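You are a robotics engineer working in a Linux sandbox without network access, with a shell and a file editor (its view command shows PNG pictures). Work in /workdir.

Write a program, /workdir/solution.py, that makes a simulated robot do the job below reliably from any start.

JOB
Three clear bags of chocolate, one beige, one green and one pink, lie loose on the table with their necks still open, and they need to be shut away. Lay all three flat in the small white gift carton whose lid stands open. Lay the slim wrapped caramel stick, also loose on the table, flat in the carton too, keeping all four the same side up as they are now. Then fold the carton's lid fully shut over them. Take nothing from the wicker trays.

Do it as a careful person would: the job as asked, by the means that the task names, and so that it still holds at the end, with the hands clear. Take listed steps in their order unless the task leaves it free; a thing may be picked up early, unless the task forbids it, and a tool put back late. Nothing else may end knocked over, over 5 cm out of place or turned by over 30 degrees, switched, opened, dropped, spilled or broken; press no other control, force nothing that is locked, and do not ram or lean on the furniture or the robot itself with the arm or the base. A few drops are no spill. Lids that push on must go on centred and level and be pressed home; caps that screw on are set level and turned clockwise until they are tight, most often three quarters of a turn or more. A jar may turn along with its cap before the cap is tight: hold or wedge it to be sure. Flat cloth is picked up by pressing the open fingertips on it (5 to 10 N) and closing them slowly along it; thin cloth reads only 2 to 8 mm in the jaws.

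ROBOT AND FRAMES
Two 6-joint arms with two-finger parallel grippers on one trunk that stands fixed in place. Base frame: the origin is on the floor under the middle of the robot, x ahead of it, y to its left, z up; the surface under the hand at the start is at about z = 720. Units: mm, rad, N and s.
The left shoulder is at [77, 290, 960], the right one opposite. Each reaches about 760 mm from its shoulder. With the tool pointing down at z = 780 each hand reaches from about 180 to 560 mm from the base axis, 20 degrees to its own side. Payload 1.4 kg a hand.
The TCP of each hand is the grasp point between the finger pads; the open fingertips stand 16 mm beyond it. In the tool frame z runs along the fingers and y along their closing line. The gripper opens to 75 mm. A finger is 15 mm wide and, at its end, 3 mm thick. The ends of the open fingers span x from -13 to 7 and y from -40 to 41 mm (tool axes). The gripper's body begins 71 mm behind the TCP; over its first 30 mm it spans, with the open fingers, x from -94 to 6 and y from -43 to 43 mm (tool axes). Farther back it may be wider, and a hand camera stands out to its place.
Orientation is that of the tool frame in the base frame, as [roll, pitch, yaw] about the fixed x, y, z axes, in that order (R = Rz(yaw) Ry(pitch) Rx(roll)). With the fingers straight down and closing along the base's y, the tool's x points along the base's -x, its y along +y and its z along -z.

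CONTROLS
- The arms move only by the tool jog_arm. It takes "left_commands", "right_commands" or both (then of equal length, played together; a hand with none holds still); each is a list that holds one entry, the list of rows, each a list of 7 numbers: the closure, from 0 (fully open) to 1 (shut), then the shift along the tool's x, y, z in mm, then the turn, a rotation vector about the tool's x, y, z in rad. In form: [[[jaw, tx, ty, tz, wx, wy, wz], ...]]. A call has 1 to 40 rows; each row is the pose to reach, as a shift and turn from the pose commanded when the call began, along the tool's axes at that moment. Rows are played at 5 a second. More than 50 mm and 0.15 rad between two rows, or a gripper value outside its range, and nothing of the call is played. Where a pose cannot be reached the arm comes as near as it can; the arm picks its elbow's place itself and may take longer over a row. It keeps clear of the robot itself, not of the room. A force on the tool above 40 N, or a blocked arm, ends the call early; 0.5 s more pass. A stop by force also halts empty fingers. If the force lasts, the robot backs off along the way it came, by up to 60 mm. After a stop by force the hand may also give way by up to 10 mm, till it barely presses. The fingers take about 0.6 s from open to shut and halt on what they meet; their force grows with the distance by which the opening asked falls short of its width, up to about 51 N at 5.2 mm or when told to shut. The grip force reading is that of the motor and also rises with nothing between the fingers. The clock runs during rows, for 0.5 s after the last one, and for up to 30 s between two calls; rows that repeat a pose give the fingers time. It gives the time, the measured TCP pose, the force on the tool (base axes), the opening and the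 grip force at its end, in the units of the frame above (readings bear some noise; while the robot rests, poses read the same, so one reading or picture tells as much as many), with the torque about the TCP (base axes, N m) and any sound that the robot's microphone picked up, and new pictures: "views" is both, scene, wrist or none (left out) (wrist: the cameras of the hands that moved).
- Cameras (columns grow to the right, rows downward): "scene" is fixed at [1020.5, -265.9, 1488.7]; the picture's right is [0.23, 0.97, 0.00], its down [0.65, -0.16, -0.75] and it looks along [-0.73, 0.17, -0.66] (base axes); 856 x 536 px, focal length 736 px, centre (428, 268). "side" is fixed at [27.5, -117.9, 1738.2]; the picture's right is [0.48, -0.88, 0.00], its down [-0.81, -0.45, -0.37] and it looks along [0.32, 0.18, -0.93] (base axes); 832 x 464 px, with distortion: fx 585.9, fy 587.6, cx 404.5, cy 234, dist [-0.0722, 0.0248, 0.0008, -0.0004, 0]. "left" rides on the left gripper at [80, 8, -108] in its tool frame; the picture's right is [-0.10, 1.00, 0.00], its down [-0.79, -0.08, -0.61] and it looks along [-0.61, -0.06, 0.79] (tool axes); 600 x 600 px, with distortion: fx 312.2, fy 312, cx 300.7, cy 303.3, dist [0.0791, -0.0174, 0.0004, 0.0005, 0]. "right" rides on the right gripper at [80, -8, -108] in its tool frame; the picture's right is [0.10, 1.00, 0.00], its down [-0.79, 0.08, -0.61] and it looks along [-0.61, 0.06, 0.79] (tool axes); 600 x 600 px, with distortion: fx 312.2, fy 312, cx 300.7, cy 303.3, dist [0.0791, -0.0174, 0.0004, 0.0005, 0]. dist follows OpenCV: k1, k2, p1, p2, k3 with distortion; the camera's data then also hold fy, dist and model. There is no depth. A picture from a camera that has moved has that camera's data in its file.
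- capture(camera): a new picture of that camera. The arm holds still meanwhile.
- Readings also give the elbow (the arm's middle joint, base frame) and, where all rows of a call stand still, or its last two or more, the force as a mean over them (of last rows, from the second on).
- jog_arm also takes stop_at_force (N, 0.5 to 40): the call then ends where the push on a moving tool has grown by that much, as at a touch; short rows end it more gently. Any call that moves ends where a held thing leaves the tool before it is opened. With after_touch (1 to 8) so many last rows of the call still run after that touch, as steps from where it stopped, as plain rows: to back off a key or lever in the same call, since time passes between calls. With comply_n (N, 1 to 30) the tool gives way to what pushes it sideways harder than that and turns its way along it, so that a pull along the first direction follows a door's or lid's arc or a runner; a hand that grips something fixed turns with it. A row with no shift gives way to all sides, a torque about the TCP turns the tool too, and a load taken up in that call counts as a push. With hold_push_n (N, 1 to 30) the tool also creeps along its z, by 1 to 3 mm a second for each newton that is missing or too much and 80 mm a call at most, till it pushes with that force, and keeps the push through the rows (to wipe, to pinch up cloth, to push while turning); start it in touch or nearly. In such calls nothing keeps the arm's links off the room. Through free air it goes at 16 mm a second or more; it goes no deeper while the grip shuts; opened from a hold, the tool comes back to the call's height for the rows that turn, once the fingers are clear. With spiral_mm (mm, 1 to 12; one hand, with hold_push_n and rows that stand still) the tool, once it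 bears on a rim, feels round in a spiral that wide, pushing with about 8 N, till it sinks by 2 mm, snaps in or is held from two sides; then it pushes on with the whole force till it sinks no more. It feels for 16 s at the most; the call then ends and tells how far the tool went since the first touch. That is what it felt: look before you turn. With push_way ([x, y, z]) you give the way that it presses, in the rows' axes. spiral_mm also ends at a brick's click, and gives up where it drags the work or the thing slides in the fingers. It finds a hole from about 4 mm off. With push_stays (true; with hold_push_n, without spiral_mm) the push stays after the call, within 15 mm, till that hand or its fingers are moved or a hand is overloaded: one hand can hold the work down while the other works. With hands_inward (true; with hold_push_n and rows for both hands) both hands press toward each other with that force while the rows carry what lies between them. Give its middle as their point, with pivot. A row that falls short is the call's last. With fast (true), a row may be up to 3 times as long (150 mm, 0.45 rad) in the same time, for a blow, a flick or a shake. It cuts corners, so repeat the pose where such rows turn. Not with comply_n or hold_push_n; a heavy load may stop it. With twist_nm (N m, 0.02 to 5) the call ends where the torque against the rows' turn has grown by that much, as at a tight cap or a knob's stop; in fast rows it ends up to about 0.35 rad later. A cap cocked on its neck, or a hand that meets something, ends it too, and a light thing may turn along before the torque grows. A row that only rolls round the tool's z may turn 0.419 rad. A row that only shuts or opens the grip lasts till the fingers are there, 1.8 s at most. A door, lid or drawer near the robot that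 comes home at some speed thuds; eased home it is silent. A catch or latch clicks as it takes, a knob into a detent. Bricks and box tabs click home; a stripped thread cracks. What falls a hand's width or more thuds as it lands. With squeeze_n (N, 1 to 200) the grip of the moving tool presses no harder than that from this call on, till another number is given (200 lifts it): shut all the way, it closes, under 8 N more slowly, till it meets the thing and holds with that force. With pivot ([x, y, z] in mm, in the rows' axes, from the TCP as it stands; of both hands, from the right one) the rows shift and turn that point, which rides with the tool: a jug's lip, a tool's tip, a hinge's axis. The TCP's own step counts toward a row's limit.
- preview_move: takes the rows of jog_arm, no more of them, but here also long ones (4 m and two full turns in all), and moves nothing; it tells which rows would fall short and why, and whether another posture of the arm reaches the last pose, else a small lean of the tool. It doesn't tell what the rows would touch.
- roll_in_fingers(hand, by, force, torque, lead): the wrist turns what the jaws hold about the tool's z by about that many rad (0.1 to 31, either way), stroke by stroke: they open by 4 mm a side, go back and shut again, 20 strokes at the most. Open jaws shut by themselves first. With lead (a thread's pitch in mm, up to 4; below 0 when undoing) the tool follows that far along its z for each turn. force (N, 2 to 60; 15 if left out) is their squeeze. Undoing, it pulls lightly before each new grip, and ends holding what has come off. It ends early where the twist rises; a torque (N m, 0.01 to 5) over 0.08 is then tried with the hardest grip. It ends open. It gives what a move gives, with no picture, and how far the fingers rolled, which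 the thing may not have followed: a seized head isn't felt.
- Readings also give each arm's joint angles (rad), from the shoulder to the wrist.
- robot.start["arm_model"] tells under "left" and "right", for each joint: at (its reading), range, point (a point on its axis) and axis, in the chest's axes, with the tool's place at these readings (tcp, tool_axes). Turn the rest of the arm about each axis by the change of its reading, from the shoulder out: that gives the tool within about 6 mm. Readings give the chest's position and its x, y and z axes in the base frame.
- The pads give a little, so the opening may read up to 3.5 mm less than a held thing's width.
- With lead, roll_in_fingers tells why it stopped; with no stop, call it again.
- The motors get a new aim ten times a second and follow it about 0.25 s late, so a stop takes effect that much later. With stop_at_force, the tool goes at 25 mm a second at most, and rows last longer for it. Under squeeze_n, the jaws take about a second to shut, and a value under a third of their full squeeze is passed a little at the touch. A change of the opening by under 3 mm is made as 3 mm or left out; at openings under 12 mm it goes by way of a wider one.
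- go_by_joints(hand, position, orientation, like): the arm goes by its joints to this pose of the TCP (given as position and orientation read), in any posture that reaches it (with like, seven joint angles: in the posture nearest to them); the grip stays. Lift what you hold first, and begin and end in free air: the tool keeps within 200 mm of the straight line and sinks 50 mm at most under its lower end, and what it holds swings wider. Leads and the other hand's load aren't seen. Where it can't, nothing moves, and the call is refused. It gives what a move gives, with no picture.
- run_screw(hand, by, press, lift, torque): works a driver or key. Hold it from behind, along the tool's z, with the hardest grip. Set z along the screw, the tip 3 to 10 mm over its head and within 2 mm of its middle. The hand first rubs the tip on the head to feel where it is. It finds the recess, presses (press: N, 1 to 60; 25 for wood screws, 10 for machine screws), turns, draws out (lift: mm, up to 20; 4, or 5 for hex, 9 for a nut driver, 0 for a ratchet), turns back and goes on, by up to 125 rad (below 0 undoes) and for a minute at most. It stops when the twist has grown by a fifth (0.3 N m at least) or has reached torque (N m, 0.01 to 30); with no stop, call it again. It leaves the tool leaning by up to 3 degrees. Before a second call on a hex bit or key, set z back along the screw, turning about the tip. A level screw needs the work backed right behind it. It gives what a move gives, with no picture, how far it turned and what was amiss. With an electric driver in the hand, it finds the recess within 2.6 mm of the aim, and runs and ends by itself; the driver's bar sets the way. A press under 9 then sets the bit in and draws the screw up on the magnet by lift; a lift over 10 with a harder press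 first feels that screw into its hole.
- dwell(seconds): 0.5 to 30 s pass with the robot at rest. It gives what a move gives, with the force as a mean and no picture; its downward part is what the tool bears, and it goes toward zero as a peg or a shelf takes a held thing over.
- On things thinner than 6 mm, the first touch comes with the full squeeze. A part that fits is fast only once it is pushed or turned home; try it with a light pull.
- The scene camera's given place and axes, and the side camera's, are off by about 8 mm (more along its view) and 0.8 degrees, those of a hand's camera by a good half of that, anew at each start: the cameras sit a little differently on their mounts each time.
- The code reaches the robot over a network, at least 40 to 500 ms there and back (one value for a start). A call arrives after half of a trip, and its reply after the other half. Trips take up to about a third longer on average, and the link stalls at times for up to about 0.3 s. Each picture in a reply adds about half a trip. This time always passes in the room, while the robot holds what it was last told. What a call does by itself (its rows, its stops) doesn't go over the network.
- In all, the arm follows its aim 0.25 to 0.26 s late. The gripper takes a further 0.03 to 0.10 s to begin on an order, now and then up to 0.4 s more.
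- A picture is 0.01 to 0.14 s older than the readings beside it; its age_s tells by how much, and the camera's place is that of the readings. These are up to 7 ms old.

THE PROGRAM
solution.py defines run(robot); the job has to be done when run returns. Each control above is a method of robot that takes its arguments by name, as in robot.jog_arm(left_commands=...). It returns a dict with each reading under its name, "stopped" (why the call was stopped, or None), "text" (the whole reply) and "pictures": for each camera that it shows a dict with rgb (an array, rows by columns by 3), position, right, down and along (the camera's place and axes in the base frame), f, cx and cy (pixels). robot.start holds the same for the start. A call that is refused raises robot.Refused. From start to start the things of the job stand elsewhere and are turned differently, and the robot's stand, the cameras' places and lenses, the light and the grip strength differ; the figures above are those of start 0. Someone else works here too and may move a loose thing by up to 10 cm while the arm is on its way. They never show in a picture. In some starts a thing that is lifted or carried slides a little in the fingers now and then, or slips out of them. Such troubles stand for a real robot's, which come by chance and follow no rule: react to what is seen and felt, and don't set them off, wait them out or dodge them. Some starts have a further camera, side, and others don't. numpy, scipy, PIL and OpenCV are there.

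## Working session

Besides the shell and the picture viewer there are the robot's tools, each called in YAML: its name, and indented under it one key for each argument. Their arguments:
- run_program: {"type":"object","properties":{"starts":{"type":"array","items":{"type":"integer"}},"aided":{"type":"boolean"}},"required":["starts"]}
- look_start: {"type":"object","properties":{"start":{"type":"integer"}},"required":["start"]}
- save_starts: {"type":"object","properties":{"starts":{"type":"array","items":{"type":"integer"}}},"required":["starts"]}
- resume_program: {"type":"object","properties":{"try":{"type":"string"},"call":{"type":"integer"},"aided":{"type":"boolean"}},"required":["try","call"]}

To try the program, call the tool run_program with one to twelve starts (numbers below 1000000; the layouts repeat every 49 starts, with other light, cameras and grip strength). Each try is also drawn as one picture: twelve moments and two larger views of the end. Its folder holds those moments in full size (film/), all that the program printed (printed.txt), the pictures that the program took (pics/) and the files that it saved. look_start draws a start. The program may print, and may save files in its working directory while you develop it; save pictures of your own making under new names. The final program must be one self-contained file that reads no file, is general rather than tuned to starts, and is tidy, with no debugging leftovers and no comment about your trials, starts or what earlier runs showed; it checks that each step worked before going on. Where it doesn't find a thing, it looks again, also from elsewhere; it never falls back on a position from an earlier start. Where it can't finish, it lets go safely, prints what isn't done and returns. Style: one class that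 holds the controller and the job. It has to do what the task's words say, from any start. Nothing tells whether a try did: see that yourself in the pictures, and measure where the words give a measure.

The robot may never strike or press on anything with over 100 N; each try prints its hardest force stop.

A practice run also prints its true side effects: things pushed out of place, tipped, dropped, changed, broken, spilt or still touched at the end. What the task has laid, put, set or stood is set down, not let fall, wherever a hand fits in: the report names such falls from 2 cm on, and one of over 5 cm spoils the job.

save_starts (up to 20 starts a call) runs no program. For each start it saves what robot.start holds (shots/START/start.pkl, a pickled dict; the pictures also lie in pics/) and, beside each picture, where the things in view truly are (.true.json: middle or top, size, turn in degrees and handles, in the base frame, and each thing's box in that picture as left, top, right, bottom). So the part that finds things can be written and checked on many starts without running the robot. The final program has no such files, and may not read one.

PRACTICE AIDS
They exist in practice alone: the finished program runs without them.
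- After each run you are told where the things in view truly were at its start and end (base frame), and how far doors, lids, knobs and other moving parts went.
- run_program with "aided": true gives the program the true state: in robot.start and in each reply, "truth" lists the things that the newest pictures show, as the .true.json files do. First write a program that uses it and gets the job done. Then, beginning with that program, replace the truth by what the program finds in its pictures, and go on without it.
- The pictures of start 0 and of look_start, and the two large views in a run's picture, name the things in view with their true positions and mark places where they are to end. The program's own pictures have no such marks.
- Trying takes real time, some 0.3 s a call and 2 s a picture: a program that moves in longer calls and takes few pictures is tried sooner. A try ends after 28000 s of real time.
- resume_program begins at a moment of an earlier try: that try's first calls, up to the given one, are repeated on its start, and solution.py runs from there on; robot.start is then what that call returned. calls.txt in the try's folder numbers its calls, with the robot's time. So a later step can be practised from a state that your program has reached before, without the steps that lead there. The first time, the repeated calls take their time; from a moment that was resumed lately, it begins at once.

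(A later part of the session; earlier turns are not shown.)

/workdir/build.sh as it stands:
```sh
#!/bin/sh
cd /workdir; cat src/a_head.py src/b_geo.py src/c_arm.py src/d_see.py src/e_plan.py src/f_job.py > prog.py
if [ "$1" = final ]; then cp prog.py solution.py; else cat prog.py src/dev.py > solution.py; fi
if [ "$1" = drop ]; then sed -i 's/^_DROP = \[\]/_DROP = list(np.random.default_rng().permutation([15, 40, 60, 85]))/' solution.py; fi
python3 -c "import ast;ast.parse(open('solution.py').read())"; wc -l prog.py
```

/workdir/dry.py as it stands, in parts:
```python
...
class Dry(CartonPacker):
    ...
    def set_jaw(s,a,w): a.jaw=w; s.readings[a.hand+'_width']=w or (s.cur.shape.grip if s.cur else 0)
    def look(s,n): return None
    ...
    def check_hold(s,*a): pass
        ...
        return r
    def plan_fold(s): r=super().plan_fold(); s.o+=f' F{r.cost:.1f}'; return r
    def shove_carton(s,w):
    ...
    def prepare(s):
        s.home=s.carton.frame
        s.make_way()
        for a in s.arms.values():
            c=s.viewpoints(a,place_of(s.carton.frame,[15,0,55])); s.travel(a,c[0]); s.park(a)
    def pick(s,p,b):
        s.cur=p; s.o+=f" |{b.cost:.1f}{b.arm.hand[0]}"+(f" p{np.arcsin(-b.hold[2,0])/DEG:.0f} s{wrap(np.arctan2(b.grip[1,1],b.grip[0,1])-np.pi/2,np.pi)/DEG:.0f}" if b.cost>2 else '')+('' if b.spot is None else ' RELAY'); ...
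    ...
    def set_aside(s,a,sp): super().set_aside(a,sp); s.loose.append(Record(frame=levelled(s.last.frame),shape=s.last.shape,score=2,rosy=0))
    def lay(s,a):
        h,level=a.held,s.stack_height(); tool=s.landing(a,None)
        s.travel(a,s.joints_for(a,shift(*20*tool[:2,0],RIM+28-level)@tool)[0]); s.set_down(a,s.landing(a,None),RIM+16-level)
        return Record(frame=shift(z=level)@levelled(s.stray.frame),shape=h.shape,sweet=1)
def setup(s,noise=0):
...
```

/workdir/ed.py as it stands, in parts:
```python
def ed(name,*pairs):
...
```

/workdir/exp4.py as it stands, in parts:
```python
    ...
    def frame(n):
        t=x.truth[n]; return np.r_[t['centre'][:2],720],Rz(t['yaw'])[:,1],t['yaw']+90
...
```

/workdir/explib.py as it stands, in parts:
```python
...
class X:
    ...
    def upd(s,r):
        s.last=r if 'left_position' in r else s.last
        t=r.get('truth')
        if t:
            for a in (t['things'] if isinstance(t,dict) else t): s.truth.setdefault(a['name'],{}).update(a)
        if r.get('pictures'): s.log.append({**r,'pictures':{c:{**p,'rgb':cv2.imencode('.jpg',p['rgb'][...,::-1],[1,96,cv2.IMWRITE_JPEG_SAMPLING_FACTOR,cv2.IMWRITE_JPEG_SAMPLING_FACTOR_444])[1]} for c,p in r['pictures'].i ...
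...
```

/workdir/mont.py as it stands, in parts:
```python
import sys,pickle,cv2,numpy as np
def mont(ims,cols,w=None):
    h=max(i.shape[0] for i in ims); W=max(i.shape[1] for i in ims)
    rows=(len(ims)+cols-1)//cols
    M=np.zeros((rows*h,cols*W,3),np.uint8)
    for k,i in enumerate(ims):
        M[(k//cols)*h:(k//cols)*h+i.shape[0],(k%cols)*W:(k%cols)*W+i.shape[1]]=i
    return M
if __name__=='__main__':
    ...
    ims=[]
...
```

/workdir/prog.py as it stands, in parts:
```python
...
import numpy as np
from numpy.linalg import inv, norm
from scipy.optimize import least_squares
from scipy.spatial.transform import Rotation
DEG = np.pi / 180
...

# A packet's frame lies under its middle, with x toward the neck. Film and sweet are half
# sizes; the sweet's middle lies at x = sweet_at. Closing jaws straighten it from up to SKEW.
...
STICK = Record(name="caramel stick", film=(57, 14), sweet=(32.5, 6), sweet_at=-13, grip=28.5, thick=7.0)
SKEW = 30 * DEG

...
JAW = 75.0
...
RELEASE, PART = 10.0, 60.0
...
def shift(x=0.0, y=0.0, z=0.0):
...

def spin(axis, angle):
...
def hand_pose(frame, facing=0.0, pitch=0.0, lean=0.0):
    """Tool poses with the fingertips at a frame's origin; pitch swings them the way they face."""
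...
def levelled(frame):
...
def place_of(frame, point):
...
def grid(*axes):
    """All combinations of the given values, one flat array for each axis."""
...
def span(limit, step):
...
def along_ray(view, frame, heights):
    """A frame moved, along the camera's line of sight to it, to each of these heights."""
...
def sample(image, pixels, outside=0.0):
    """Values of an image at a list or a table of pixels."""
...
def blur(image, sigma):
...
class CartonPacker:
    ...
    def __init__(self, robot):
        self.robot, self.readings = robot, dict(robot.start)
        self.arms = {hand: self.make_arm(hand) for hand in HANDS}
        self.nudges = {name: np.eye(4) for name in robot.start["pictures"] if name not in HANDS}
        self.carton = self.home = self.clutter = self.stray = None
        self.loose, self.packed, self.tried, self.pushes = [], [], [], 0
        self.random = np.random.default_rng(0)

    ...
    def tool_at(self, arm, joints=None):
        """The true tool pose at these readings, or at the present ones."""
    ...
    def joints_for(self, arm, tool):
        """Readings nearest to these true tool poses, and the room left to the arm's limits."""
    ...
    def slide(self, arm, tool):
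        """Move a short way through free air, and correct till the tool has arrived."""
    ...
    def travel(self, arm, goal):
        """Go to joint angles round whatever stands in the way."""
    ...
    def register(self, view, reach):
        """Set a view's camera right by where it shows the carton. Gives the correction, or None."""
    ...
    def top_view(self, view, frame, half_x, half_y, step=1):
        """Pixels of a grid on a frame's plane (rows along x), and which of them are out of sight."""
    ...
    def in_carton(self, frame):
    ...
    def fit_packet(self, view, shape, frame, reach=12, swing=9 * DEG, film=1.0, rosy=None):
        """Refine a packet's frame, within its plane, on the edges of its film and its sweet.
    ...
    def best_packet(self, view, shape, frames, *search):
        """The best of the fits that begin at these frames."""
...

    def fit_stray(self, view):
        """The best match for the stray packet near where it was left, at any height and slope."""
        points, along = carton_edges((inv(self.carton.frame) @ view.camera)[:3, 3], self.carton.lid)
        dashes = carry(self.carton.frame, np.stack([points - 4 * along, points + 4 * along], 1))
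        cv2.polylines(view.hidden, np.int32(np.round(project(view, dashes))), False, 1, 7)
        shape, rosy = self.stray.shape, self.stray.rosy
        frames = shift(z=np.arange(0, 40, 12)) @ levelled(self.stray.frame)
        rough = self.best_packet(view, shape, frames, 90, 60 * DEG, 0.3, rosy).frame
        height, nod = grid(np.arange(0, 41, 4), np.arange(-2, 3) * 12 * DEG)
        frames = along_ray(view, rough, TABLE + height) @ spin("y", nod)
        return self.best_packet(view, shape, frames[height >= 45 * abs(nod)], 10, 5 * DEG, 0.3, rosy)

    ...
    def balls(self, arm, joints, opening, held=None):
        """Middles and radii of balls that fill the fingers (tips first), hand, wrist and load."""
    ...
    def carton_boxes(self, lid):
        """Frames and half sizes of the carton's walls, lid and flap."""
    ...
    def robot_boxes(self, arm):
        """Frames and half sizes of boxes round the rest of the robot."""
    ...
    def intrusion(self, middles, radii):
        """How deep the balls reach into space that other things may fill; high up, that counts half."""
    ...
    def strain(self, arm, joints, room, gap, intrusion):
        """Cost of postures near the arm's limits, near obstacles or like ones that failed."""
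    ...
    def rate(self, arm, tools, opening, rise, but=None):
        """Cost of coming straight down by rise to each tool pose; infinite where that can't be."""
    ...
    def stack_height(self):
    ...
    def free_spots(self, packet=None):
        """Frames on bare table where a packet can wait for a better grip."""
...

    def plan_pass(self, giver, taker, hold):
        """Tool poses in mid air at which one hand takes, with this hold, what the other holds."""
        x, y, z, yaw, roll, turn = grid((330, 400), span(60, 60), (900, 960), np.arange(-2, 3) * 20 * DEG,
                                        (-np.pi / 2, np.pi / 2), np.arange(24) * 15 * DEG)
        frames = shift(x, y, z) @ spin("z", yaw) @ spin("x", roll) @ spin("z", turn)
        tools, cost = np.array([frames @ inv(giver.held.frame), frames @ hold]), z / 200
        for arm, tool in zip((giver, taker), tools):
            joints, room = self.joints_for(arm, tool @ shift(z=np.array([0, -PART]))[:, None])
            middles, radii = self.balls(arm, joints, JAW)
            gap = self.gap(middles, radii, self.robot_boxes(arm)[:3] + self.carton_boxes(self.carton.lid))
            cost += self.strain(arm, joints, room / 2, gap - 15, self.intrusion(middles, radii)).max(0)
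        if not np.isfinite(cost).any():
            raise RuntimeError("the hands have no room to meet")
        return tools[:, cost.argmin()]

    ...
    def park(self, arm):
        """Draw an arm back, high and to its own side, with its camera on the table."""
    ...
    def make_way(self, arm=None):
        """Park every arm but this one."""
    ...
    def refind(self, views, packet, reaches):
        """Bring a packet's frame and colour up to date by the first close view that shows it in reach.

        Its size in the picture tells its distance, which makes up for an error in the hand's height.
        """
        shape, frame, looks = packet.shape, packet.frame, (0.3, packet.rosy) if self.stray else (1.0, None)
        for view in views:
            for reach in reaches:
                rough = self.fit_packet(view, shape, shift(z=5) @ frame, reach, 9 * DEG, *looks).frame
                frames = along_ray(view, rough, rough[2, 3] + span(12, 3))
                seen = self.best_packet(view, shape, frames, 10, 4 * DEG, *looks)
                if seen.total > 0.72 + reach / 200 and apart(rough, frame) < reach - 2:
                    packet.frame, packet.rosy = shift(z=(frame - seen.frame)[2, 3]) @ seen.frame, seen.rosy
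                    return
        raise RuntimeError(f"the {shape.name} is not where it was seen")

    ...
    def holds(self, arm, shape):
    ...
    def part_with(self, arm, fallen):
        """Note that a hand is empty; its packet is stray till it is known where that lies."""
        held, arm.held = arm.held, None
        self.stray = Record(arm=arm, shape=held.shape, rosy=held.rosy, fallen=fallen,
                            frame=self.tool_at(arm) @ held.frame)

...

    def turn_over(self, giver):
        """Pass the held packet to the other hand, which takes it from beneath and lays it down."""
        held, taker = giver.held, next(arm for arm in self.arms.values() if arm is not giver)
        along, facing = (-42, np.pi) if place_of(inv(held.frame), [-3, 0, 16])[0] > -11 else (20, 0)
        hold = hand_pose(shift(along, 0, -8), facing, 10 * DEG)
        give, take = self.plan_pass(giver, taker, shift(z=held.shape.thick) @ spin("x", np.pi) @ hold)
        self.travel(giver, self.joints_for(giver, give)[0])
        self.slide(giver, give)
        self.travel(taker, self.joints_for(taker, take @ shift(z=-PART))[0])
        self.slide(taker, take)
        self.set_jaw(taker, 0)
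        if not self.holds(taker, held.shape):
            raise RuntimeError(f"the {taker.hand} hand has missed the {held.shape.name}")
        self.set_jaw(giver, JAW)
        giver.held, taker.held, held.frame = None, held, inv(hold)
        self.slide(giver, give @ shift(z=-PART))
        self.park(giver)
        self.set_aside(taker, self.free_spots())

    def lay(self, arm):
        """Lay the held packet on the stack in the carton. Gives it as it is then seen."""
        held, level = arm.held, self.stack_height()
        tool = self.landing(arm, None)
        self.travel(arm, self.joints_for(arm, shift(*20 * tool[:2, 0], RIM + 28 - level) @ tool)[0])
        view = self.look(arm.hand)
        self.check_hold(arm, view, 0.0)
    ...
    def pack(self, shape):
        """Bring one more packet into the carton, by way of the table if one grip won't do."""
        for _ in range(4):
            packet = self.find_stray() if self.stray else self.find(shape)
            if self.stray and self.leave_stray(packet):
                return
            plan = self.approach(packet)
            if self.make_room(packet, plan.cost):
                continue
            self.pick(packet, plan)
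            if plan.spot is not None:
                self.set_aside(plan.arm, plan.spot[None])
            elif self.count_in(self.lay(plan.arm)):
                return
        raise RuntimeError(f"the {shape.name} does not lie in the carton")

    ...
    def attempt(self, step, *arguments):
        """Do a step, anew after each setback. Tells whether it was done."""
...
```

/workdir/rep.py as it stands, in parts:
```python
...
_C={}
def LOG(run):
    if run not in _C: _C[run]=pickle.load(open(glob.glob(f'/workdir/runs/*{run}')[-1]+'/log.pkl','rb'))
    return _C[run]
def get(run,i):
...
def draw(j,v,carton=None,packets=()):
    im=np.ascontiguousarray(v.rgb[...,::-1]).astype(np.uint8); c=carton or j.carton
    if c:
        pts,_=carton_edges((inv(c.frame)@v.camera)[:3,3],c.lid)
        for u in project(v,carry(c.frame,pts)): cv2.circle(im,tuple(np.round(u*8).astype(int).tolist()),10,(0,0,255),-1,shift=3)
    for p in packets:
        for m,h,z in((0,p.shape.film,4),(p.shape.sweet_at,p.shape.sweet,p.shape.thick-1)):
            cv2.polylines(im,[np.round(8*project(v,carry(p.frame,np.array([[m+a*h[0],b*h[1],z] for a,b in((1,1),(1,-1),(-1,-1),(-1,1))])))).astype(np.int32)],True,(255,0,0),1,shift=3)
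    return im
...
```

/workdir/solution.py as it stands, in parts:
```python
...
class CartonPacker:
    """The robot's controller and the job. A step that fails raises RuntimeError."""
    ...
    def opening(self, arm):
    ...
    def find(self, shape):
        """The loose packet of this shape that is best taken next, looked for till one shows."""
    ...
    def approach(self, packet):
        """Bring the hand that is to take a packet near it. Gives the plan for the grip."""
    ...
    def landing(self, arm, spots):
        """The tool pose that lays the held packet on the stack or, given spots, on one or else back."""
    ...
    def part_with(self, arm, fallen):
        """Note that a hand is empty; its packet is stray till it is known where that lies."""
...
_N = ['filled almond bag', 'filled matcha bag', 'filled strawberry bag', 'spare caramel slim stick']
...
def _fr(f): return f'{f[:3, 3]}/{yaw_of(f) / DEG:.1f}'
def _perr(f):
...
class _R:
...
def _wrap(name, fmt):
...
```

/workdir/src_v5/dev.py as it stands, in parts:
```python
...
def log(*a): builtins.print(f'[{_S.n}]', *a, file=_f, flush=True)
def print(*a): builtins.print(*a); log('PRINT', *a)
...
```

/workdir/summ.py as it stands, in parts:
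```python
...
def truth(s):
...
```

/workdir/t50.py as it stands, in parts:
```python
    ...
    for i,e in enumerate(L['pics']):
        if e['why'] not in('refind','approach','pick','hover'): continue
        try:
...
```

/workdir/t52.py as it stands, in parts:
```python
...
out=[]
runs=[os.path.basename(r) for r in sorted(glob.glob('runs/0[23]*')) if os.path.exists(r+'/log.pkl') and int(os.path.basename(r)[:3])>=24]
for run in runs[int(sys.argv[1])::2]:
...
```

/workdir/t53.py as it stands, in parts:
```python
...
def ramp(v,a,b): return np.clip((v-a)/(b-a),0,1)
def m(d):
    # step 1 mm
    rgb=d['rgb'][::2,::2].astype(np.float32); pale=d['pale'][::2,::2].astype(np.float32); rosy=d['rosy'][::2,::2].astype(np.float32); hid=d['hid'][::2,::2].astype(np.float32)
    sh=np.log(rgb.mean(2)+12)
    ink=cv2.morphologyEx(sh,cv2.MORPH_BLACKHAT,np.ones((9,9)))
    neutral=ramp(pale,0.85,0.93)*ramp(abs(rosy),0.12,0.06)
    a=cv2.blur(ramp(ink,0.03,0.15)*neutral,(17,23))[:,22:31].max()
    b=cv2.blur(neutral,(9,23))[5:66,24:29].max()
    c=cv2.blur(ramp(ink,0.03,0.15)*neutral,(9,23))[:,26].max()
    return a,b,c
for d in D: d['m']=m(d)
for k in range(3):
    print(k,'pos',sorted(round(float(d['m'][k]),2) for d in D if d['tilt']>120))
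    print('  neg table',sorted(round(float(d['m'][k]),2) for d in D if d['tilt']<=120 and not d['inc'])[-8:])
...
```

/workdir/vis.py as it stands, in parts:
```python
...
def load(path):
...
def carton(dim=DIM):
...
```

View /workdir/v/a.png

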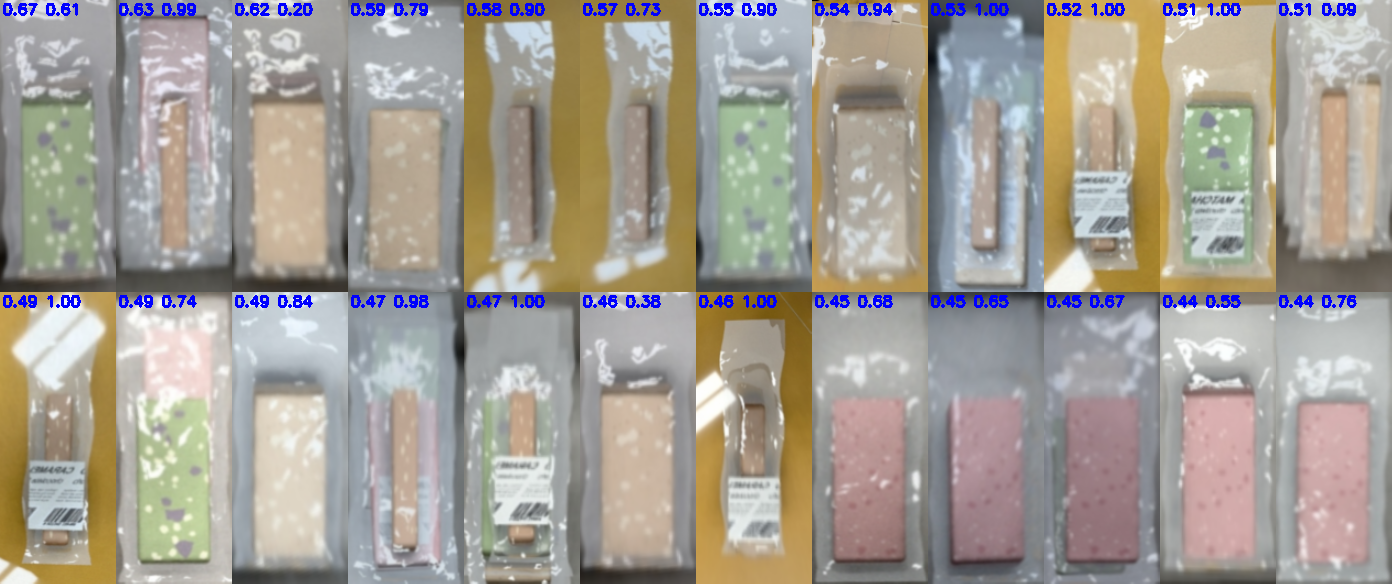

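```bash
cd /workdir && python3 - <<'E'
s=open('t53.py').read()
a=s.index("    sh=np.log"); b=s.index("    return a,b,c")
s=s[:a]+'''    g=rgb.mean(2)
    ink=1-g/(cv2.medianBlur(np.uint8(g),13)+1.0)
    neutral=ramp(pale,0.85,0.93)*ramp(abs(rosy),0.12,0.06)*(1-hid)
    n=cv2.blur(neutral,(13,23)); k=cv2.blur(ramp(ink,0.02,0.12),(13,23))
    a=(k*(n>0.97))[:,24:29].max()
    b=n[5:66,24:29].max()
    c=(k*(n>0.97))[:66,24:29].max()
    a,c=c,a
'''+s[b:]
open('t53.py','w').write(s)
E
python3 t53.py
```

```text
0 pos [0.25, 0.26, 0.27, 0.31, 0.32, 0.32, 0.33, 0.34, 0.36, 0.38]
  neg table [0.0, 0.0, 0.0, 0.0, 0.0, 0.03, 0.04, 0.1]
  neg carton [0.06, 0.07, 0.1, 0.19, 0.27, 0.32, 0.37, 0.45]
1 pos [0.99, 1.0, 1.0, 1.0, 1.0, 1.0, 1.0, 1.0, 1.0, 1.0]
  neg table [0.8, 0.81, 0.85, 0.86, 0.9, 0.94, 1.0, 1.0]
  neg carton [0.97, 0.98, 1.0, 1.0, 1.0, 1.0, 1.0, 1.0]
2 pos [0.25, 0.26, 0.27, 0.31, 0.32, 0.32, 0.33, 0.34, 0.36, 0.38]
  neg table [0.03, 0.04, 0.06, 0.07, 0.07, 0.08, 0.1, 0.11]
  neg carton [0.27, 0.27, 0.27, 0.32, 0.33, 0.37, 0.4, 0.45]
```

View /workdir/v/a.png

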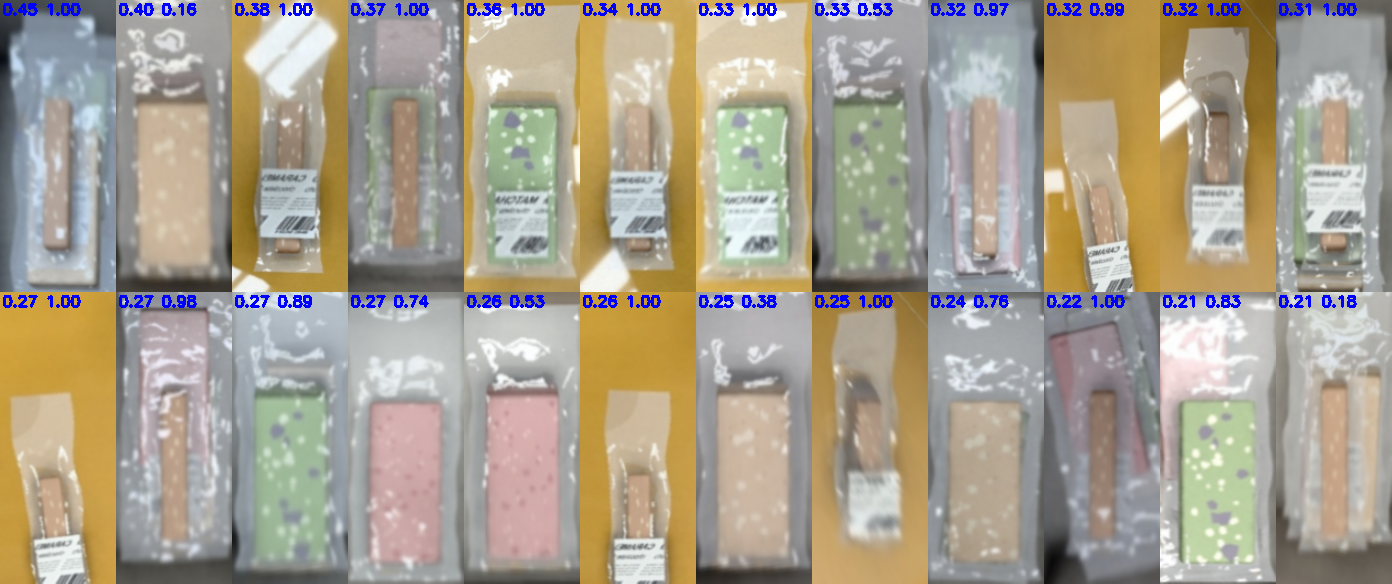

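```bash
cd /workdir && cat ed.py && cat > t54.py <<'E'
from rep import *
import rep
out=[]
def overturned(s): return Record(**{**vars(s),'sweet':(14,min(14,s.film[1]-2)),'sweet_at':-26 if s.name!='bag' else -37})
runs=[os.path.basename(r) for r in sorted(glob.glob('runs/0[23]*')) if os.path.exists(r+'/log.pkl') and int(os.path.basename(r)[:3])>=24]
for run in runs[int(sys.argv[1])::2]:
    L=LOG(run); last=None
    for i,e in enumerate(L['pics']):
        if e['why'] not in('refind','approach','pick','hover','lay'): continue
        j,v,e=get(run,i)
        arm=j.arms[v.name]
        if arm.held: continue
        c=list(j.loose)+([Record(shape=j.stray.shape,frame=j.stray.frame,rosy=j.stray.rosy)] if j.stray else [])
        if not c: continue
        if e['why']=='lay':
            j.register(v,12); p=j.stray
            s=j.fit_packet(v,p.shape,shift(z=j.stack_height())@levelled(p.frame),24,15.5*DEG,0.0,p.rosy)
        else:
            d=v.camera[:3,:3]@[0,-np.sin(20*DEG),np.cos(20*DEG)]; aim=v.camera[:3,3]+d*(725-v.camera[2,3])/d[2]
            if e['why']=='pick': aim=j.tool_at(arm)[:3,3]
            p=min(c,key=lambda p:norm(p.frame[:2,3]-aim[:2]))
            looks=(0.3,p.rosy) if j.stray else (1.0,None)
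            rough=j.fit_packet(v,p.shape,shift(z=5)@p.frame,26,9*DEG,*looks).frame
            s=j.best_packet(v,p.shape,along_ray(v,rough,rough[2,3]+span(12,6)),10,4*DEG,*looks)
            if s.total<0.85: continue
        b=j.fit_packet(v,overturned(p.shape),s.frame,45,9*DEG,*((0.3,0.0) if j.stray else (1.0,None)))
        px,hid=j.top_view(v,b.frame@shift(b.shape.sweet_at,0,b.shape.thick-1),20,20,1)
        t=min((t for n,t in e['truth'].items() if 'carton' not in n and ('stick' in n)==('stick' in p.shape.name)),key=lambda t:norm(s.frame[:2,3]-t['centre'][:2]),default={})
        out.append(dict(run=run,i=i,why=e['why'],shape=p.shape.name,rgb=sample(v.rgb,px),hid=hid,pale=sample(v.pale,px),rosy=sample(v.rosy,px),light=v.light,tilt=t.get('tilt',-1),stray=bool(j.stray),inc=j.in_carton(s.frame),front=(s.outline,s.sweet,s.colour,s.total),back=(b.outline,b.sweet,b.colour,b.total),rel=(inv(s.frame)@b.frame)[:2,3],err=norm(b.frame[:2,3]-t.get('centre',[0,0])[:2])))
    rep._C.clear()
pickle.dump(out,open(f't54_{sys.argv[1]}.pkl','wb')); print(len(out))
E
export OMP_NUM_THREADS=1 OPENBLAS_NUM_THREADS=1; (timeout 560 python3 t54.py 0 & timeout 560 python3 t54.py 1; wait) 2>&1 | tail
cat > t55.py <<'E'
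import pickle,cv2,numpy as np
np.set_printoptions(precision=2,suppress=True)
D=sum([pickle.load(open(f't54_{b}.pkl','rb')) for b in(0,1)],[])
def ramp(v,a,b): return np.clip((v-a)/(b-a),0,1)
def m(d):
    w=np.s_[9:32,11:30]
    g=d['rgb'].mean(2)[w]; pale=d['pale'][w]; rosy=d['rosy'][w]
    lo,mid,hi=np.percentile(g,[10,50,90])
    return np.array([1-lo/mid,hi/mid-1,np.percentile(pale,10),np.ptp(np.percentile(pale,[10,90])),np.ptp(np.percentile(rosy,[10,90]))])
for d in D: d['m']=m(d)
S=[d for d in D if d['tilt']>120]+sorted([d for d in D if d['tilt']<=120 and d['m'][2]>0.8],key=lambda d:d['m'][1]-d['m'][0])[:14]
ims=[]
for d in S:
    print(d['run'],d['i'],d['tilt'],int(d['inc']),d['m'],np.array(d['back']),d['rel'].round(),round(d['err']))
    ims.append(cv2.resize(np.uint8(d['rgb'][::-1,::-1,::-1]),None,fx=2.5,fy=2.5))
while len(ims)%12: ims.append(0*ims[0])
cv2.imwrite('v/a.png',np.vstack([np.hstack(ims[k:k+12]) for k in range(0,len(ims),12)]))
E
python3 t55.py
```

```text
def ed(name,*pairs):
    p=f'/workdir/src/{name}.py'; s=open(p).read()
    for a,b in zip(pairs[::2],pairs[1::2]):
        if isinstance(a,tuple):
            i=s.index(a[0]); k=s.index(a[1],i) if a[1] else len(s); s=s[:i]+b+s[k:]
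        else:
            assert s.count(a)==1,(name,s.count(a),a); s=s.replace(a,b)
    open(p,'w').write(s)
127
140
031_start26 82 180 0 [0.37 0.08 1.   0.02 0.01] [0.74 0.99 1.   1.67] [-34.  -1.] 2
031_start26 92 180 0 [0.27 0.17 0.77 0.26 0.07] [0.39 0.86 0.98 1.54] [-40.   1.] 4
031_start26 93 180 0 [0.03 0.02 0.78 0.04 0.01] [0.25 0.8  1.   1.38] [31.  7.] 43
031_start26 96 180 1 [0.09 0.09 0.95 0.01 0.  ] [0.14 0.68 1.   1.26] [-36. -34.] 50
034_start3 31 180 0 [0.33 0.1  1.06 0.02 0.01] [0.75 0.93 0.   1.54] [0. 0.] 6
034_start3 32 180 0 [0.33 0.11 1.06 0.02 0.02] [0.58 0.88 0.   1.31] [0. 0.] 5
034_start3 50 180 0 [0.33 0.06 1.04 0.05 0.02] [0.82 0.69 0.   1.45] [-0.  1.] 1
034_start3 51 180 0 [0.37 0.11 1.03 0.03 0.02] [0.7  0.84 0.   1.4 ] [ 0. -1.] 1
034_start26 31 180 0 [0.23 0.06 0.99 0.02 0.01] [0.68 0.59 0.   1.22] [-2. -0.] 5
034_start26 32 180 0 [0.25 0.08 1.   0.03 0.01] [0.74 0.68 0.   1.31] [-4.  0.] 3
032_start1008 54 0 1 [0.25 0.08 0.94 0.04 0.01] [0.   0.62 1.   1.17] [ -5. -39.] 41
031_start4 32 0 1 [0.31 0.14 0.85 0.04 0.02] [0.07 0.5  1.   1.06] [ 31. -40.] 55
031_start4 41 0 1 [0.37 0.21 0.81 0.07 0.02] [0.02 0.63 1.   1.18] [-13.  41.] 44
033_start1009 40 0 1 [0.21 0.05 0.94 0.02 0.01] [0.08 0.48 1.   1.09] [-19.  47.] 45
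032_start1028 22 0 1 [0.2  0.05 0.92 0.02 0.01] [0.   0.6  1.   1.12] [  1. -37.] 38
032_start981 45 0 0 [0.3  0.15 0.83 0.19 0.08] [0.8  0.59 0.   1.31] [0. 0.] 14
033_start987 66 0 1 [0.38 0.24 0.9  0.07 0.04] [0.12 0.57 1.   1.17] [ 40. -34.] 53
031_start45 28 0 1 [0.29 0.17 0.95 0.02 0.02] [0.01 0.58 1.   1.12] [45. 38.] 63
032_start1003 50 0 1 [0.19 0.07 0.86 0.06 0.01] [0.01 0.72 1.   1.26] [ -3. -36.] 39
032_start981 54 0 1 [0.28 0.17 0.87 0.32 0.12] [0.   0.65 0.97 1.2 ] [-21.  -7.] 25
027_start43 40 0 1 [0.16 0.07 0.93 0.02 0.01] [0.03 0.67 1.   1.22] [-6. 39.] 38
031_start45 51 0 1 [0.31 0.22 1.   0.03 0.01] [0.13 0.51 1.   1.12] [-21. -38.] 44
033_start1009 22 0 1 [0.13 0.04 0.91 0.01 0.01] [0.   0.64 1.   1.16] [-10.  41.] 40
032_start1000 56 0 1 [0.19 0.11 0.82 0.03 0.02] [0.06 0.71 1.   1.27] [ 0. 39.] 41
```

View /workdir/v/a.png

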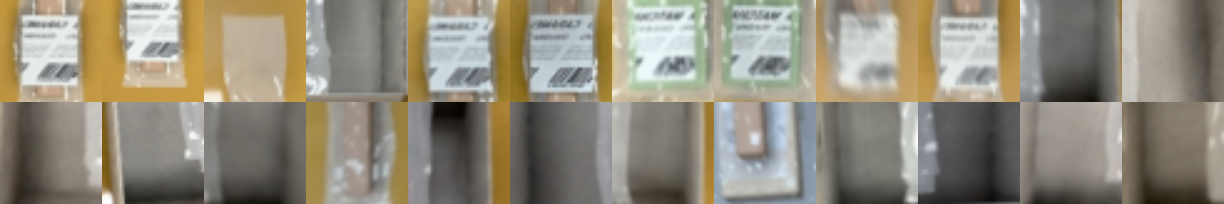

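```bash
cd /workdir && python3 - <<'E'
s=open('t53.py').read()
a=s.index("    g=rgb.mean(2)"); b=s.index("    return a,b,c")
s=s[:a]+'''    g=rgb.mean(2)[:,17:36]; pale=pale[:,17:36]; rosy=rosy[:,17:36]; hid=hid[:,17:36]
    W=lambda m: np.lib.stride_tricks.sliding_window_view(m,(23,19))[:,0]
    lo,mid,hi=np.percentile(W(np.log(g+1)),[10,50,90],axis=(1,2))
    even=(W(pale).min((1,2))>0.87)&(W(pale).std((1,2))+W(rosy).std((1,2))<0.04)
    fine=W(abs(np.log(g+1)-cv2.GaussianBlur(np.log(g+1),(0,0),3))).mean((1,2))
    a=((2*mid-lo-hi)*even).max()
    b=(fine*even*(2*mid-lo-hi>0.08)).max()
    c=(fine*even*(2*mid-lo-hi>0.12)).max()
'''+s[b:]
s=s.replace('2) for d in D if','3) for d in D if')
open('t53.py','w').write(s)
E
python3 t53.py
```

```text
0 pos [-0.0, 0.0, 0.0, 0.187, 0.22, 0.254, 0.334, 0.359, 0.364, 0.394]
  neg table [0.046, 0.05, 0.051, 0.055, 0.065, 0.066, 0.074, 0.119]
  neg carton [0.313, 0.319, 0.352, 0.363, 0.408, 0.424, 0.536, 0.651]
1 pos [0.0, 0.0, 0.0, 0.049, 0.08, 0.093, 0.101, 0.111, 0.111, 0.123]
  neg table [0.0, 0.0, 0.0, 0.0, 0.0, 0.0, 0.0, 0.019]
  neg carton [0.053, 0.06, 0.065, 0.068, 0.068, 0.083, 0.086, 0.088]
2 pos [0.0, 0.0, 0.0, 0.049, 0.08, 0.093, 0.101, 0.111, 0.111, 0.123]
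  neg table [0.0, 0.0, 0.0, 0.0, 0.0, 0.0, 0.0, 0.0]
  neg carton [0.048, 0.051, 0.052, 0.06, 0.065, 0.068, 0.083, 0.086]
```

View /workdir/v/a.png

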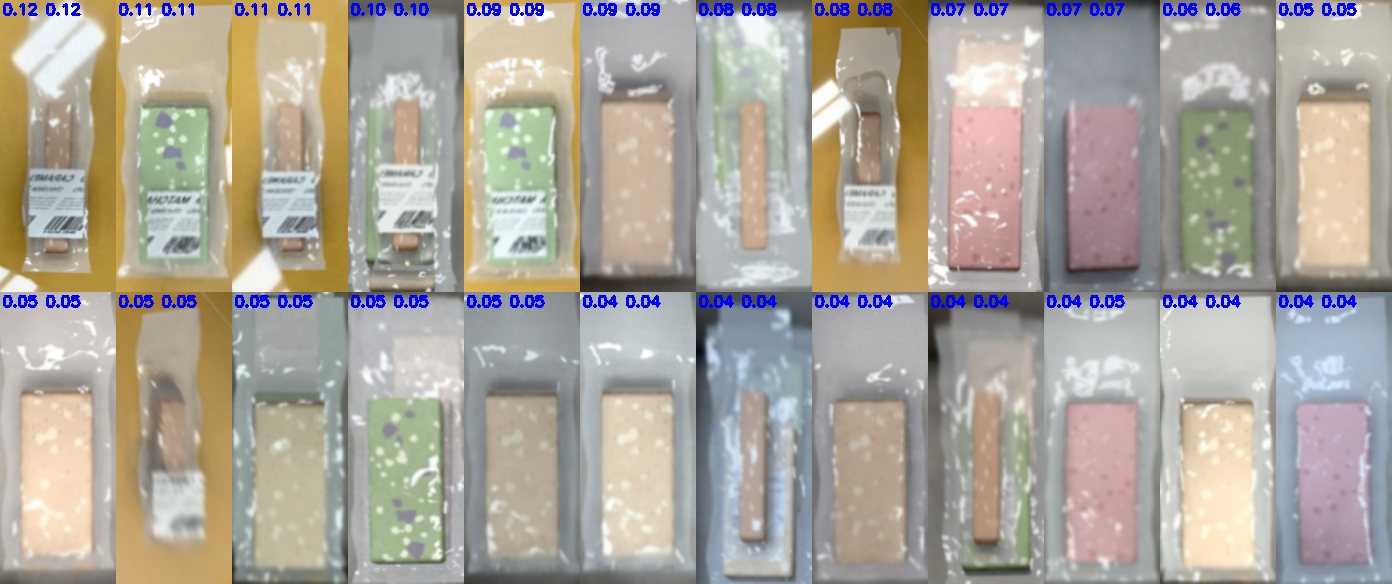

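```bash
cd /workdir && cat > e1.py <<'E'
from ed import ed
ed('a_head',
 ("# A packet's frame lies under","SKEW = 30"),
'''# A packet's frame lies under its middle, with x toward the neck. Film, sweet and LABEL are half
# sizes; the sweet's middle lies at x = sweet_at, that of the label on the underside at label_at.
# Closing jaws straighten a packet from up to SKEW.
BAG = Record(name="bag", film=(63, 23), sweet=(36.5, 16), sweet_at=-20, label_at=-37, grip=43.5, thick=8.5)
STICK = Record(name="caramel stick", film=(57, 14), sweet=(32.5, 6), sweet_at=-13, label_at=-26,
               grip=28.5, thick=7.0)
LABEL = (14, 13)
''',
 "from numpy.linalg import inv, norm\n","from numpy.lib.stride_tricks import sliding_window_view\nfrom numpy.linalg import inv, norm\n")
ed('c_arm',"self.loose, self.packed, self.tried, self.pushes = [], [], [], 0","self.loose, self.packed, self.tried, self.pushes, self.slips = [], [], [], 0, 0")
ed('d_see',"    def fit_stray(self, view):",
'''    def read_side(self, view, packet):
        """A packet as it is or, if it shows fine dark print on white, fitted anew by that label."""
        shape = packet.shape
        pixels = self.top_view(view, packet.frame @ shift(z=shape.thick - 1), 80, 13)[0]
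        shade = np.log(sample(view.rgb, pixels).mean(2) + 1)
        maps = shade, abs(shade - blur(shade, 3)), sample(view.pale, pixels), sample(view.rosy, pixels)
        shade, fine, pale, rosy = (sliding_window_view(m, (21, 17)).reshape(-1, 21 * 17) for m in maps)
        dark, middling, bright = np.percentile(shade, (10, 50, 90), axis=1)
        white = (pale.min(1) > 0.87) & (pale.std(1) + rosy.std(1) < 0.04)
        printed = white & (middling - dark > bright - middling + 0.12) & (fine.mean(1) > 0.03)
        if printed.sum() < 8:
            return packet
        x, y = (along[printed].mean() for along in grid(span(70, 1), span(5, 1)))
        frame = packet.frame @ shift(x, y) @ spin("z", (x > 0) * np.pi) @ shift(-shape.label_at)
        overturned = Record(**{**vars(shape), "sweet": LABEL, "sweet_at": shape.label_at})
        return self.fit_packet(view, overturned, frame, 6, 4 * DEG, 1.0, rosy[printed].mean())

    def fit_stray(self, view):''')
ed('e_plan',("    def plan_pass(","    def plan_fold("),
'''    def plan_pass(self, giver, taker, grip):
        """The frame in mid air at which one hand can take, with this grip, what the other holds."""
        x, y, z, yaw, roll, turn = grid((330, 400, 470), span(60, 60), (880, 940), span(40, 20) * DEG,
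                                        np.outer((-1, 1), (60, 90, 120)) * DEG, np.arange(24) * 15 * DEG)
        frames, cost = shift(x, y, z) @ spin("z", yaw) @ spin("x", roll) @ spin("z", turn), z / 100
        for arm, tools in ((giver, frames @ inv(giver.held.frame)), (taker, frames @ grip)):
            joints, room = self.joints_for(arm, tools @ shift(z=np.array([0, -PART]))[:, None])
            middles, radii = self.balls(arm, joints, JAW)
            gap = self.gap(middles, radii, self.robot_boxes(arm)[:3] + self.carton_boxes(self.carton.lid))
            cost += self.strain(arm, joints, room / 2, gap - 15, self.intrusion(middles, radii)).max(0)
        if not np.isfinite(cost).any():
            raise RuntimeError("the hands have no room to meet")
        return frames[cost.argmin()]

''')
ed('f_job',
'''                    packet.frame, packet.rosy = shift(z=(frame - seen.frame)[2, 3]) @ seen.frame, seen.rosy
''','''                    seen = self.read_side(view, seen) if self.slips and not self.in_carton(frame) else seen
                    packet.frame = shift(z=(frame - seen.frame)[2, 3]) @ seen.frame
                    packet.shape, packet.rosy = seen.shape, seen.rosy
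''',
'''        held, arm.held = arm.held, None
''','''        held, arm.held, self.slips = arm.held, None, self.slips + fallen
''',
("    def turn_over(","    def lay("),
'''    def turn_over(self, giver):
        """Pass the held packet to the other hand, which takes it from beneath and lays it down."""
        held, taker = giver.held, next(arm for arm in self.arms.values() if arm is not giver)
        along, facing = (-42, np.pi) if place_of(inv(held.frame), [-3, 0, 16])[0] > -11 else (20, 0)
        hold = hand_pose(shift(along, 0, -8), facing, 15 * DEG)
        grip, rests = shift(z=held.shape.thick) @ spin("x", np.pi) @ hold, self.free_spots() @ hold
        cost = self.rate(taker, rests, JAW, 40)
        if not np.isfinite(cost).any():
            raise RuntimeError(f"there is no room to turn the {held.shape.name} back over")
        give = self.plan_pass(giver, taker, grip) @ inv(held.frame)
        self.travel(giver, self.joints_for(giver, give)[0])
        self.check_hold(giver, self.look(giver.hand), 0.0)
        take = self.tool_at(giver) @ held.frame @ grip
        self.travel(taker, self.joints_for(taker, take @ shift(z=-PART))[0])
        self.slide(taker, take)
        self.set_jaw(taker, 0)
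        keeper, other = (taker, giver) if self.holds(taker, held.shape) else (giver, taker)
        self.set_jaw(other, JAW)
        if keeper is taker:
            giver.held, taker.held, held.frame, held.origin = None, held, inv(hold), rests[cost.argmin()]
        self.slide(other, self.tool_at(other) @ shift(z=-PART))
        self.park(other)
        self.set_aside(keeper, self.free_spots())

''',
'''            self.pick(packet, plan)
            if plan.spot is not None:
                self.set_aside(plan.arm, plan.spot[None])
''','''            # What has fallen may have rolled over, and that shows clearly only on the table.
            doubtful = self.stray and self.stray.fallen and self.in_carton(packet.frame)
            self.pick(packet, plan)
            if packet.shape.sweet == LABEL:
                self.turn_over(plan.arm)
            elif doubtful or plan.spot is not None:
                self.set_aside(plan.arm, self.free_spots() if doubtful else plan.spot[None])
''')
E
python3 e1.py && ./build.sh && cat dry.py
```

```text
1556 prog.py
from rep import *
import rep,builtins
from summ import truth
N={'filled almond bag':BAG,'filled matcha bag':BAG,'filled strawberry bag':BAG,'spare caramel slim stick':STICK}
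class Dry(CartonPacker):
    def follow(s,a,W,pace):
        q=np.zeros(7); q[JOINTS]=W[-1]; s.readings[a.hand+'_joint angles']=q
    def lower(s,a,t,d=0,firm=1): s.follow(a,[s.joints_for(a,t)[0]],0); return 0
    def set_jaw(s,a,w): a.jaw=w; s.readings[a.hand+'_width']=w or (s.cur.shape.grip if s.cur else 0)
    def look(s,n): return None
    def refind(s,*a): pass
    def check_hold(s,*a): pass
    def see_lid(s,a): s.travel(a,s.viewpoints(a,place_of(s.carton.frame,[0,0,RIM]))[0])
    def survey(s): s.make_way(); return []
    def toll(s,a,w):
        c,l=super().toll(a,w); s.nt+=1; s.lack=l[c.argmin()]; return c,l
    def route(s,a,g):
        s.nt=0; r=super().route(a,g); s.o+=f' [{s.nt}:{s.lack:.0f}]' if s.nt>3 else ''
        if a.held:
            z=max(place_of(s.tool_at(a,np.linspace(p,q,8)),TIP)[:,2].max() for p,q in zip(r,r[1:]))-TABLE; s.o+=f' ^{z:.0f}' if z>100 else ''
        return r
    def plan_fold(s): r=super().plan_fold(); s.o+=f' F{r.cost:.1f}'; return r
    def shove_carton(s,w):
        p=s.plan_shove(w); s.o+=f' SHOVE{p.cost:.1f}'; r=super().shove_carton(w)
        if r: d=(p.tools[1]-p.tools[0])[:3,3]; s.carton.frame=pose(d/norm(d)*33)@s.carton.frame
        return r
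    def plan_nudge(s,p,l):
        r=super().plan_nudge(p,l); s.o+=f' n({l:.1f})'
        if r: r.p=p
        return r
    def push(s,p,deep):
        super().push(p,deep); d=(p.tools[1]-p.tools[0])[:3,3]
        if deep:
            drag=norm(place_of(p.tools[0],TIP)-place_of(p.p.frame,[p.p.shape.sweet_at,0,0]))<3
            p.p.frame=pose(d/norm(d)*(2*norm(d)-10))@p.p.frame; s.o+=(' DRAG' if drag else ' NUDGE')+f'{2*norm(d):.0f}/{p.cost:.1f}'
    def prepare(s):
        s.home=s.carton.frame
        s.make_way()
        for a in s.arms.values():
            c=s.viewpoints(a,place_of(s.carton.frame,[15,0,55])); s.travel(a,c[0]); s.park(a)
    def pick(s,p,b):
        s.cur=p; s.o+=f" |{b.cost:.1f}{b.arm.hand[0]}"+(f" p{np.arcsin(-b.hold[2,0])/DEG:.0f} s{wrap(np.arctan2(b.grip[1,1],b.grip[0,1])-np.pi/2,np.pi)/DEG:.0f}" if b.cost>2 else '')+('' if b.spot is None else ' RELAY'); super().pick(p,b)
    def part_with(s,a,f): super().part_with(a,f); s.last=s.stray; s.cur=None
    def set_aside(s,a,sp): super().set_aside(a,sp); s.loose.append(Record(frame=levelled(s.last.frame),shape=s.last.shape,score=2,rosy=0))
    def lay(s,a):
        h,level=a.held,s.stack_height(); tool=s.landing(a,None)
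        s.travel(a,s.joints_for(a,shift(*20*tool[:2,0],RIM+28-level)@tool)[0]); s.set_down(a,s.landing(a,None),RIM+16-level)
        return Record(frame=shift(z=level)@levelled(s.stray.frame),shape=h.shape,sweet=1)
def setup(s,noise=0):
    d=pickle.load(open(f'shots/{s%100}/start.pkl','rb')); j=Dry(Record(start=d,Refused=KeyError,capture=lambda camera:d)); T=truth(s%100); g=T['gift carton']; gc=g.get('top',g.get('centre'))
    j.carton=Record(frame=on_table(*gc[:2],g['yaw']*DEG),lid=LID_OPEN); j.o=f'{s:2d}'; j.cur=None
    j.loose=[Record(frame=on_table(*T[n]['centre'][:2],(T[n]['yaw']+90)*DEG),shape=N[n],score=2,rosy=0) for n in N]
    h=np.zeros((73,133)); h[:12]=1; h[:,:26]=120
    j.clutter=10*np.array([cv2.distanceTransform(np.uint8(h<=20*l),cv2.DIST_L2,5).clip(0,99)-cv2.distanceTransform(np.uint8(h>20*l),cv2.DIST_L2,5) for l in range(15)])
    if os.path.exists(f'/workdir/clut/{s%100}.pkl'): j.clutter=pickle.load(open(f'/workdir/clut/{s%100}.pkl','rb')); j.o+='*'
    if s>=100:
        for a in j.arms.values(): a.offset=np.random.default_rng(s).normal(0,1,6)*MISREAD; a.base+=(j.chain(a,HOME)[0]-j.tool_at(a,HOME))[:3,3]
    if s>=200:
        r=np.random.default_rng(s)
        for p in j.loose:
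            for _ in range(30):
                w=r.uniform(0,7); f=shift(*r.uniform(50,100)*np.array([np.cos(w),np.sin(w)]))@p.frame@spin('z',r.normal(0,.3)); o=carry(f,outline_of(p.shape))
                if j.gap(o,14,j.neighbours(p))>0 and j.clutter[1][j.cells(o)].min()>10 and o[:,0].min()>165 and f[0,3]>190 and not j.in_carton(f) and min(apart(f,pose(a.points[0])) for a in j.arms.values())<630: p.frame=f; break
    return j
def one(s):
    j=setup(s); t=time.time()
    def p(x): j.o+=' '+x
    rep.print=p; j.run(); return j.o.replace('The job is done.','ok')[:330]+f' {time.time()-t:.0f}s'
if __name__=='__main__':
    from multiprocessing import Pool
    for o in Pool(2).imap(one,[int(a) for a in sys.argv[1:]] or range(49)): print(o,flush=True)
```

```bash
cd /workdir && cat > t56.py <<'E'
from dry import *
def one(s):
    j=setup(s); t=time.time()
    def p(x): j.o+=' '+x
    rep.print=p
    j.loose=[q for q in j.loose if q.shape is STICK]; j.packed=[Record(shape=BAG,frame=np.eye(4))]*3
    st=dict(flip=True)
    def refind(v,pk,r):
        if st['flip']: pk.shape=Record(**{**vars(STICK),'sweet':LABEL,'sweet_at':-26})
    j.refind=refind; to=j.turn_over; pp=j.plan_pass
    def survey():
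        j.make_way()
        for q in j.loose: q.shape=STICK
        return []
    j.survey=survey
    def turn(g): to(g); st['flip']=False; j.o+=' TURNED'
    def plan(g,t,grip):
        f=pp(g,t,grip); j.cur=g.held; j.o+=f' P{f[:3,3].round()}'; return f
    j.turn_over=turn; j.plan_pass=plan; j.prepare(); r=j.attempt(j.pack,STICK)
    return j.o[:250]+f' {r} {time.time()-t:.0f}s'
if __name__=='__main__':
    from multiprocessing import Pool
    for o in Pool(2).imap(one,[int(a) for a in sys.argv[1:]]): print(o,flush=True)
E
export OMP_NUM_THREADS=1 OPENBLAS_NUM_THREADS=1; timeout 570 python3 t56.py $(seq 200 224)
```

```text
200 |0.0l P[400. -60. 940.] ^220 ^220 TURNED |0.0r ^197 True 13s
201* n(6.3) |6.3l p45 s-10 RELAY P[400.   0. 880.] ^293 ^139 TURNED |0.1r True 25s
202* n(3.8) |3.8l p38 s-30 P[470. -60. 940.] ^220 ^220 TURNED |0.4r ^193 True 12s
203* |0.0l P[470.  60. 880.] ^160 ^160 TURNED |0.7r ^101 True 12s
204* |0.0l P[400. -60. 940.] ^220 ^220 TURNED |0.0r True 9s
205* |0.0l P[400.  60. 940.] ^220 ^220 TURNED |0.8l [5:0] ^202 True 12s
206* |0.2l P[470.   0. 940.] ^220 ^220 TURNED |0.4r True 11s
207* n(3.8) |3.8l p15 s0 RELAY P[470.  60. 940.] ^220 ^220 TURNED |1.3r True 48s
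208* |1.5l P[470. -60. 940.] ^227 ^215 TURNED |0.8r ^190 True 6s
209* |0.2l P[470.   0. 940.] ^220 ^220 TURNED |0.0r True 8s
210* |0.0l P[470.  60. 940.] ^220 ^220 TURNED |0.6l True 10s
211* |0.2l Setback: the hands have no room to meet. |0.0l P[470.  60. 940.] ^217 ^225 TURNED |0.0l True 16s
212* |0.4l P[470.   0. 940.] ^220 ^220 TURNED |0.0r True 12s
213* |0.0l P[470. -60. 940.] ^220 ^220 TURNED |0.1r True 13s
214* |0.4l P[470.   0. 940.] ^220 ^220 TURNED |0.0r True 9s
215* |0.0l P[470.  60. 940.] ^220 ^220 TURNED |0.1r True 9s
216* |1.5l P[470.  60. 940.] ^220 ^220 TURNED |0.0r True 10s
217* |0.9l P[470.  60. 880.] ^167 ^155 TURNED |0.0r True 12s
218* |0.0l P[400. -60. 940.] ^220 ^210 TURNED |0.0r True 12s
219* |0.0l P[470.  60. 940.] ^220 ^220 TURNED |0.0r True 12s
220* |0.2l Setback: the hands have no room to meet. |0.0l P[400. -60. 940.] ^220 ^255 TURNED |0.0r True 14s
221* |0.2l P[470.   0. 940.] ^217 ^209 TURNED |0.6r True 12s
222* |2.0l P[470.  60. 940.] ^223 ^215 TURNED |0.0r True 10s
223* |0.0l P[470. -60. 940.] ^220 ^255 TURNED |0.5r ^195 True 8s
224* |0.0l P[400. -60. 940.] ^220 ^220 TURNED |1.8r ^197 True 11s
```

```bash
cd /workdir && cat > exp6.py <<'E'

_wrap('read_side', lambda s, r, v, p: f"p{len(_S.pics) - 1} {'LABEL' if r is not p else 'plain'} s{r.sweet:.2f} moved{_fr(inv(p.frame) @ r.frame)} {_perr(r.frame)}")
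_wrap('plan_pass', lambda s, r, *a: f"{r[:3, 3]} n{r[:3, 2]}")
def run(robot):
    j = _S.job = CartonPacker(_R(robot))
    try:
        j.attempt(j.prepare); j.attempt(j.pack, BAG)
        def flip():
            p = j.find(STICK); plan = j.approach(p); j.pick(p, plan); _S.rosy = p.rosy; j.turn_over(plan.arm)
        j.attempt(flip); j.slips = 1; j.tried = []
        def drop():
            p = j.find(STICK); plan = j.approach(p); j.pick(p, plan); a = plan.arm
            if int(robot.start['left_position'][0] * 10) % 2:
                j.travel(a, j.joints_for(a, shift(z=25) @ j.landing(a, None))[0])
            j.set_jaw(a, j.opening(a) + 14); a.held.shape, a.held.rosy = STICK, _S.rosy; j.part_with(a, True); log('DROPPED', j.in_carton(j.stray.frame))
        j.attempt(drop); j.tried = []
        j.attempt(j.pack, STICK); j.survey()
        print([(_S.truth[n]['centre'], _S.truth[n].get('tilt')) for n in _N[3:]])
    finally: pickle.dump(dict(pics=_S.pics, moves=_S.moves, clutter=_S.job.clutter), open('log.pkl', 'wb'))
E
./build.sh && cat exp6.py >> solution.py; rm -rf runs/*/pics
```

```text
1556 prog.py
```

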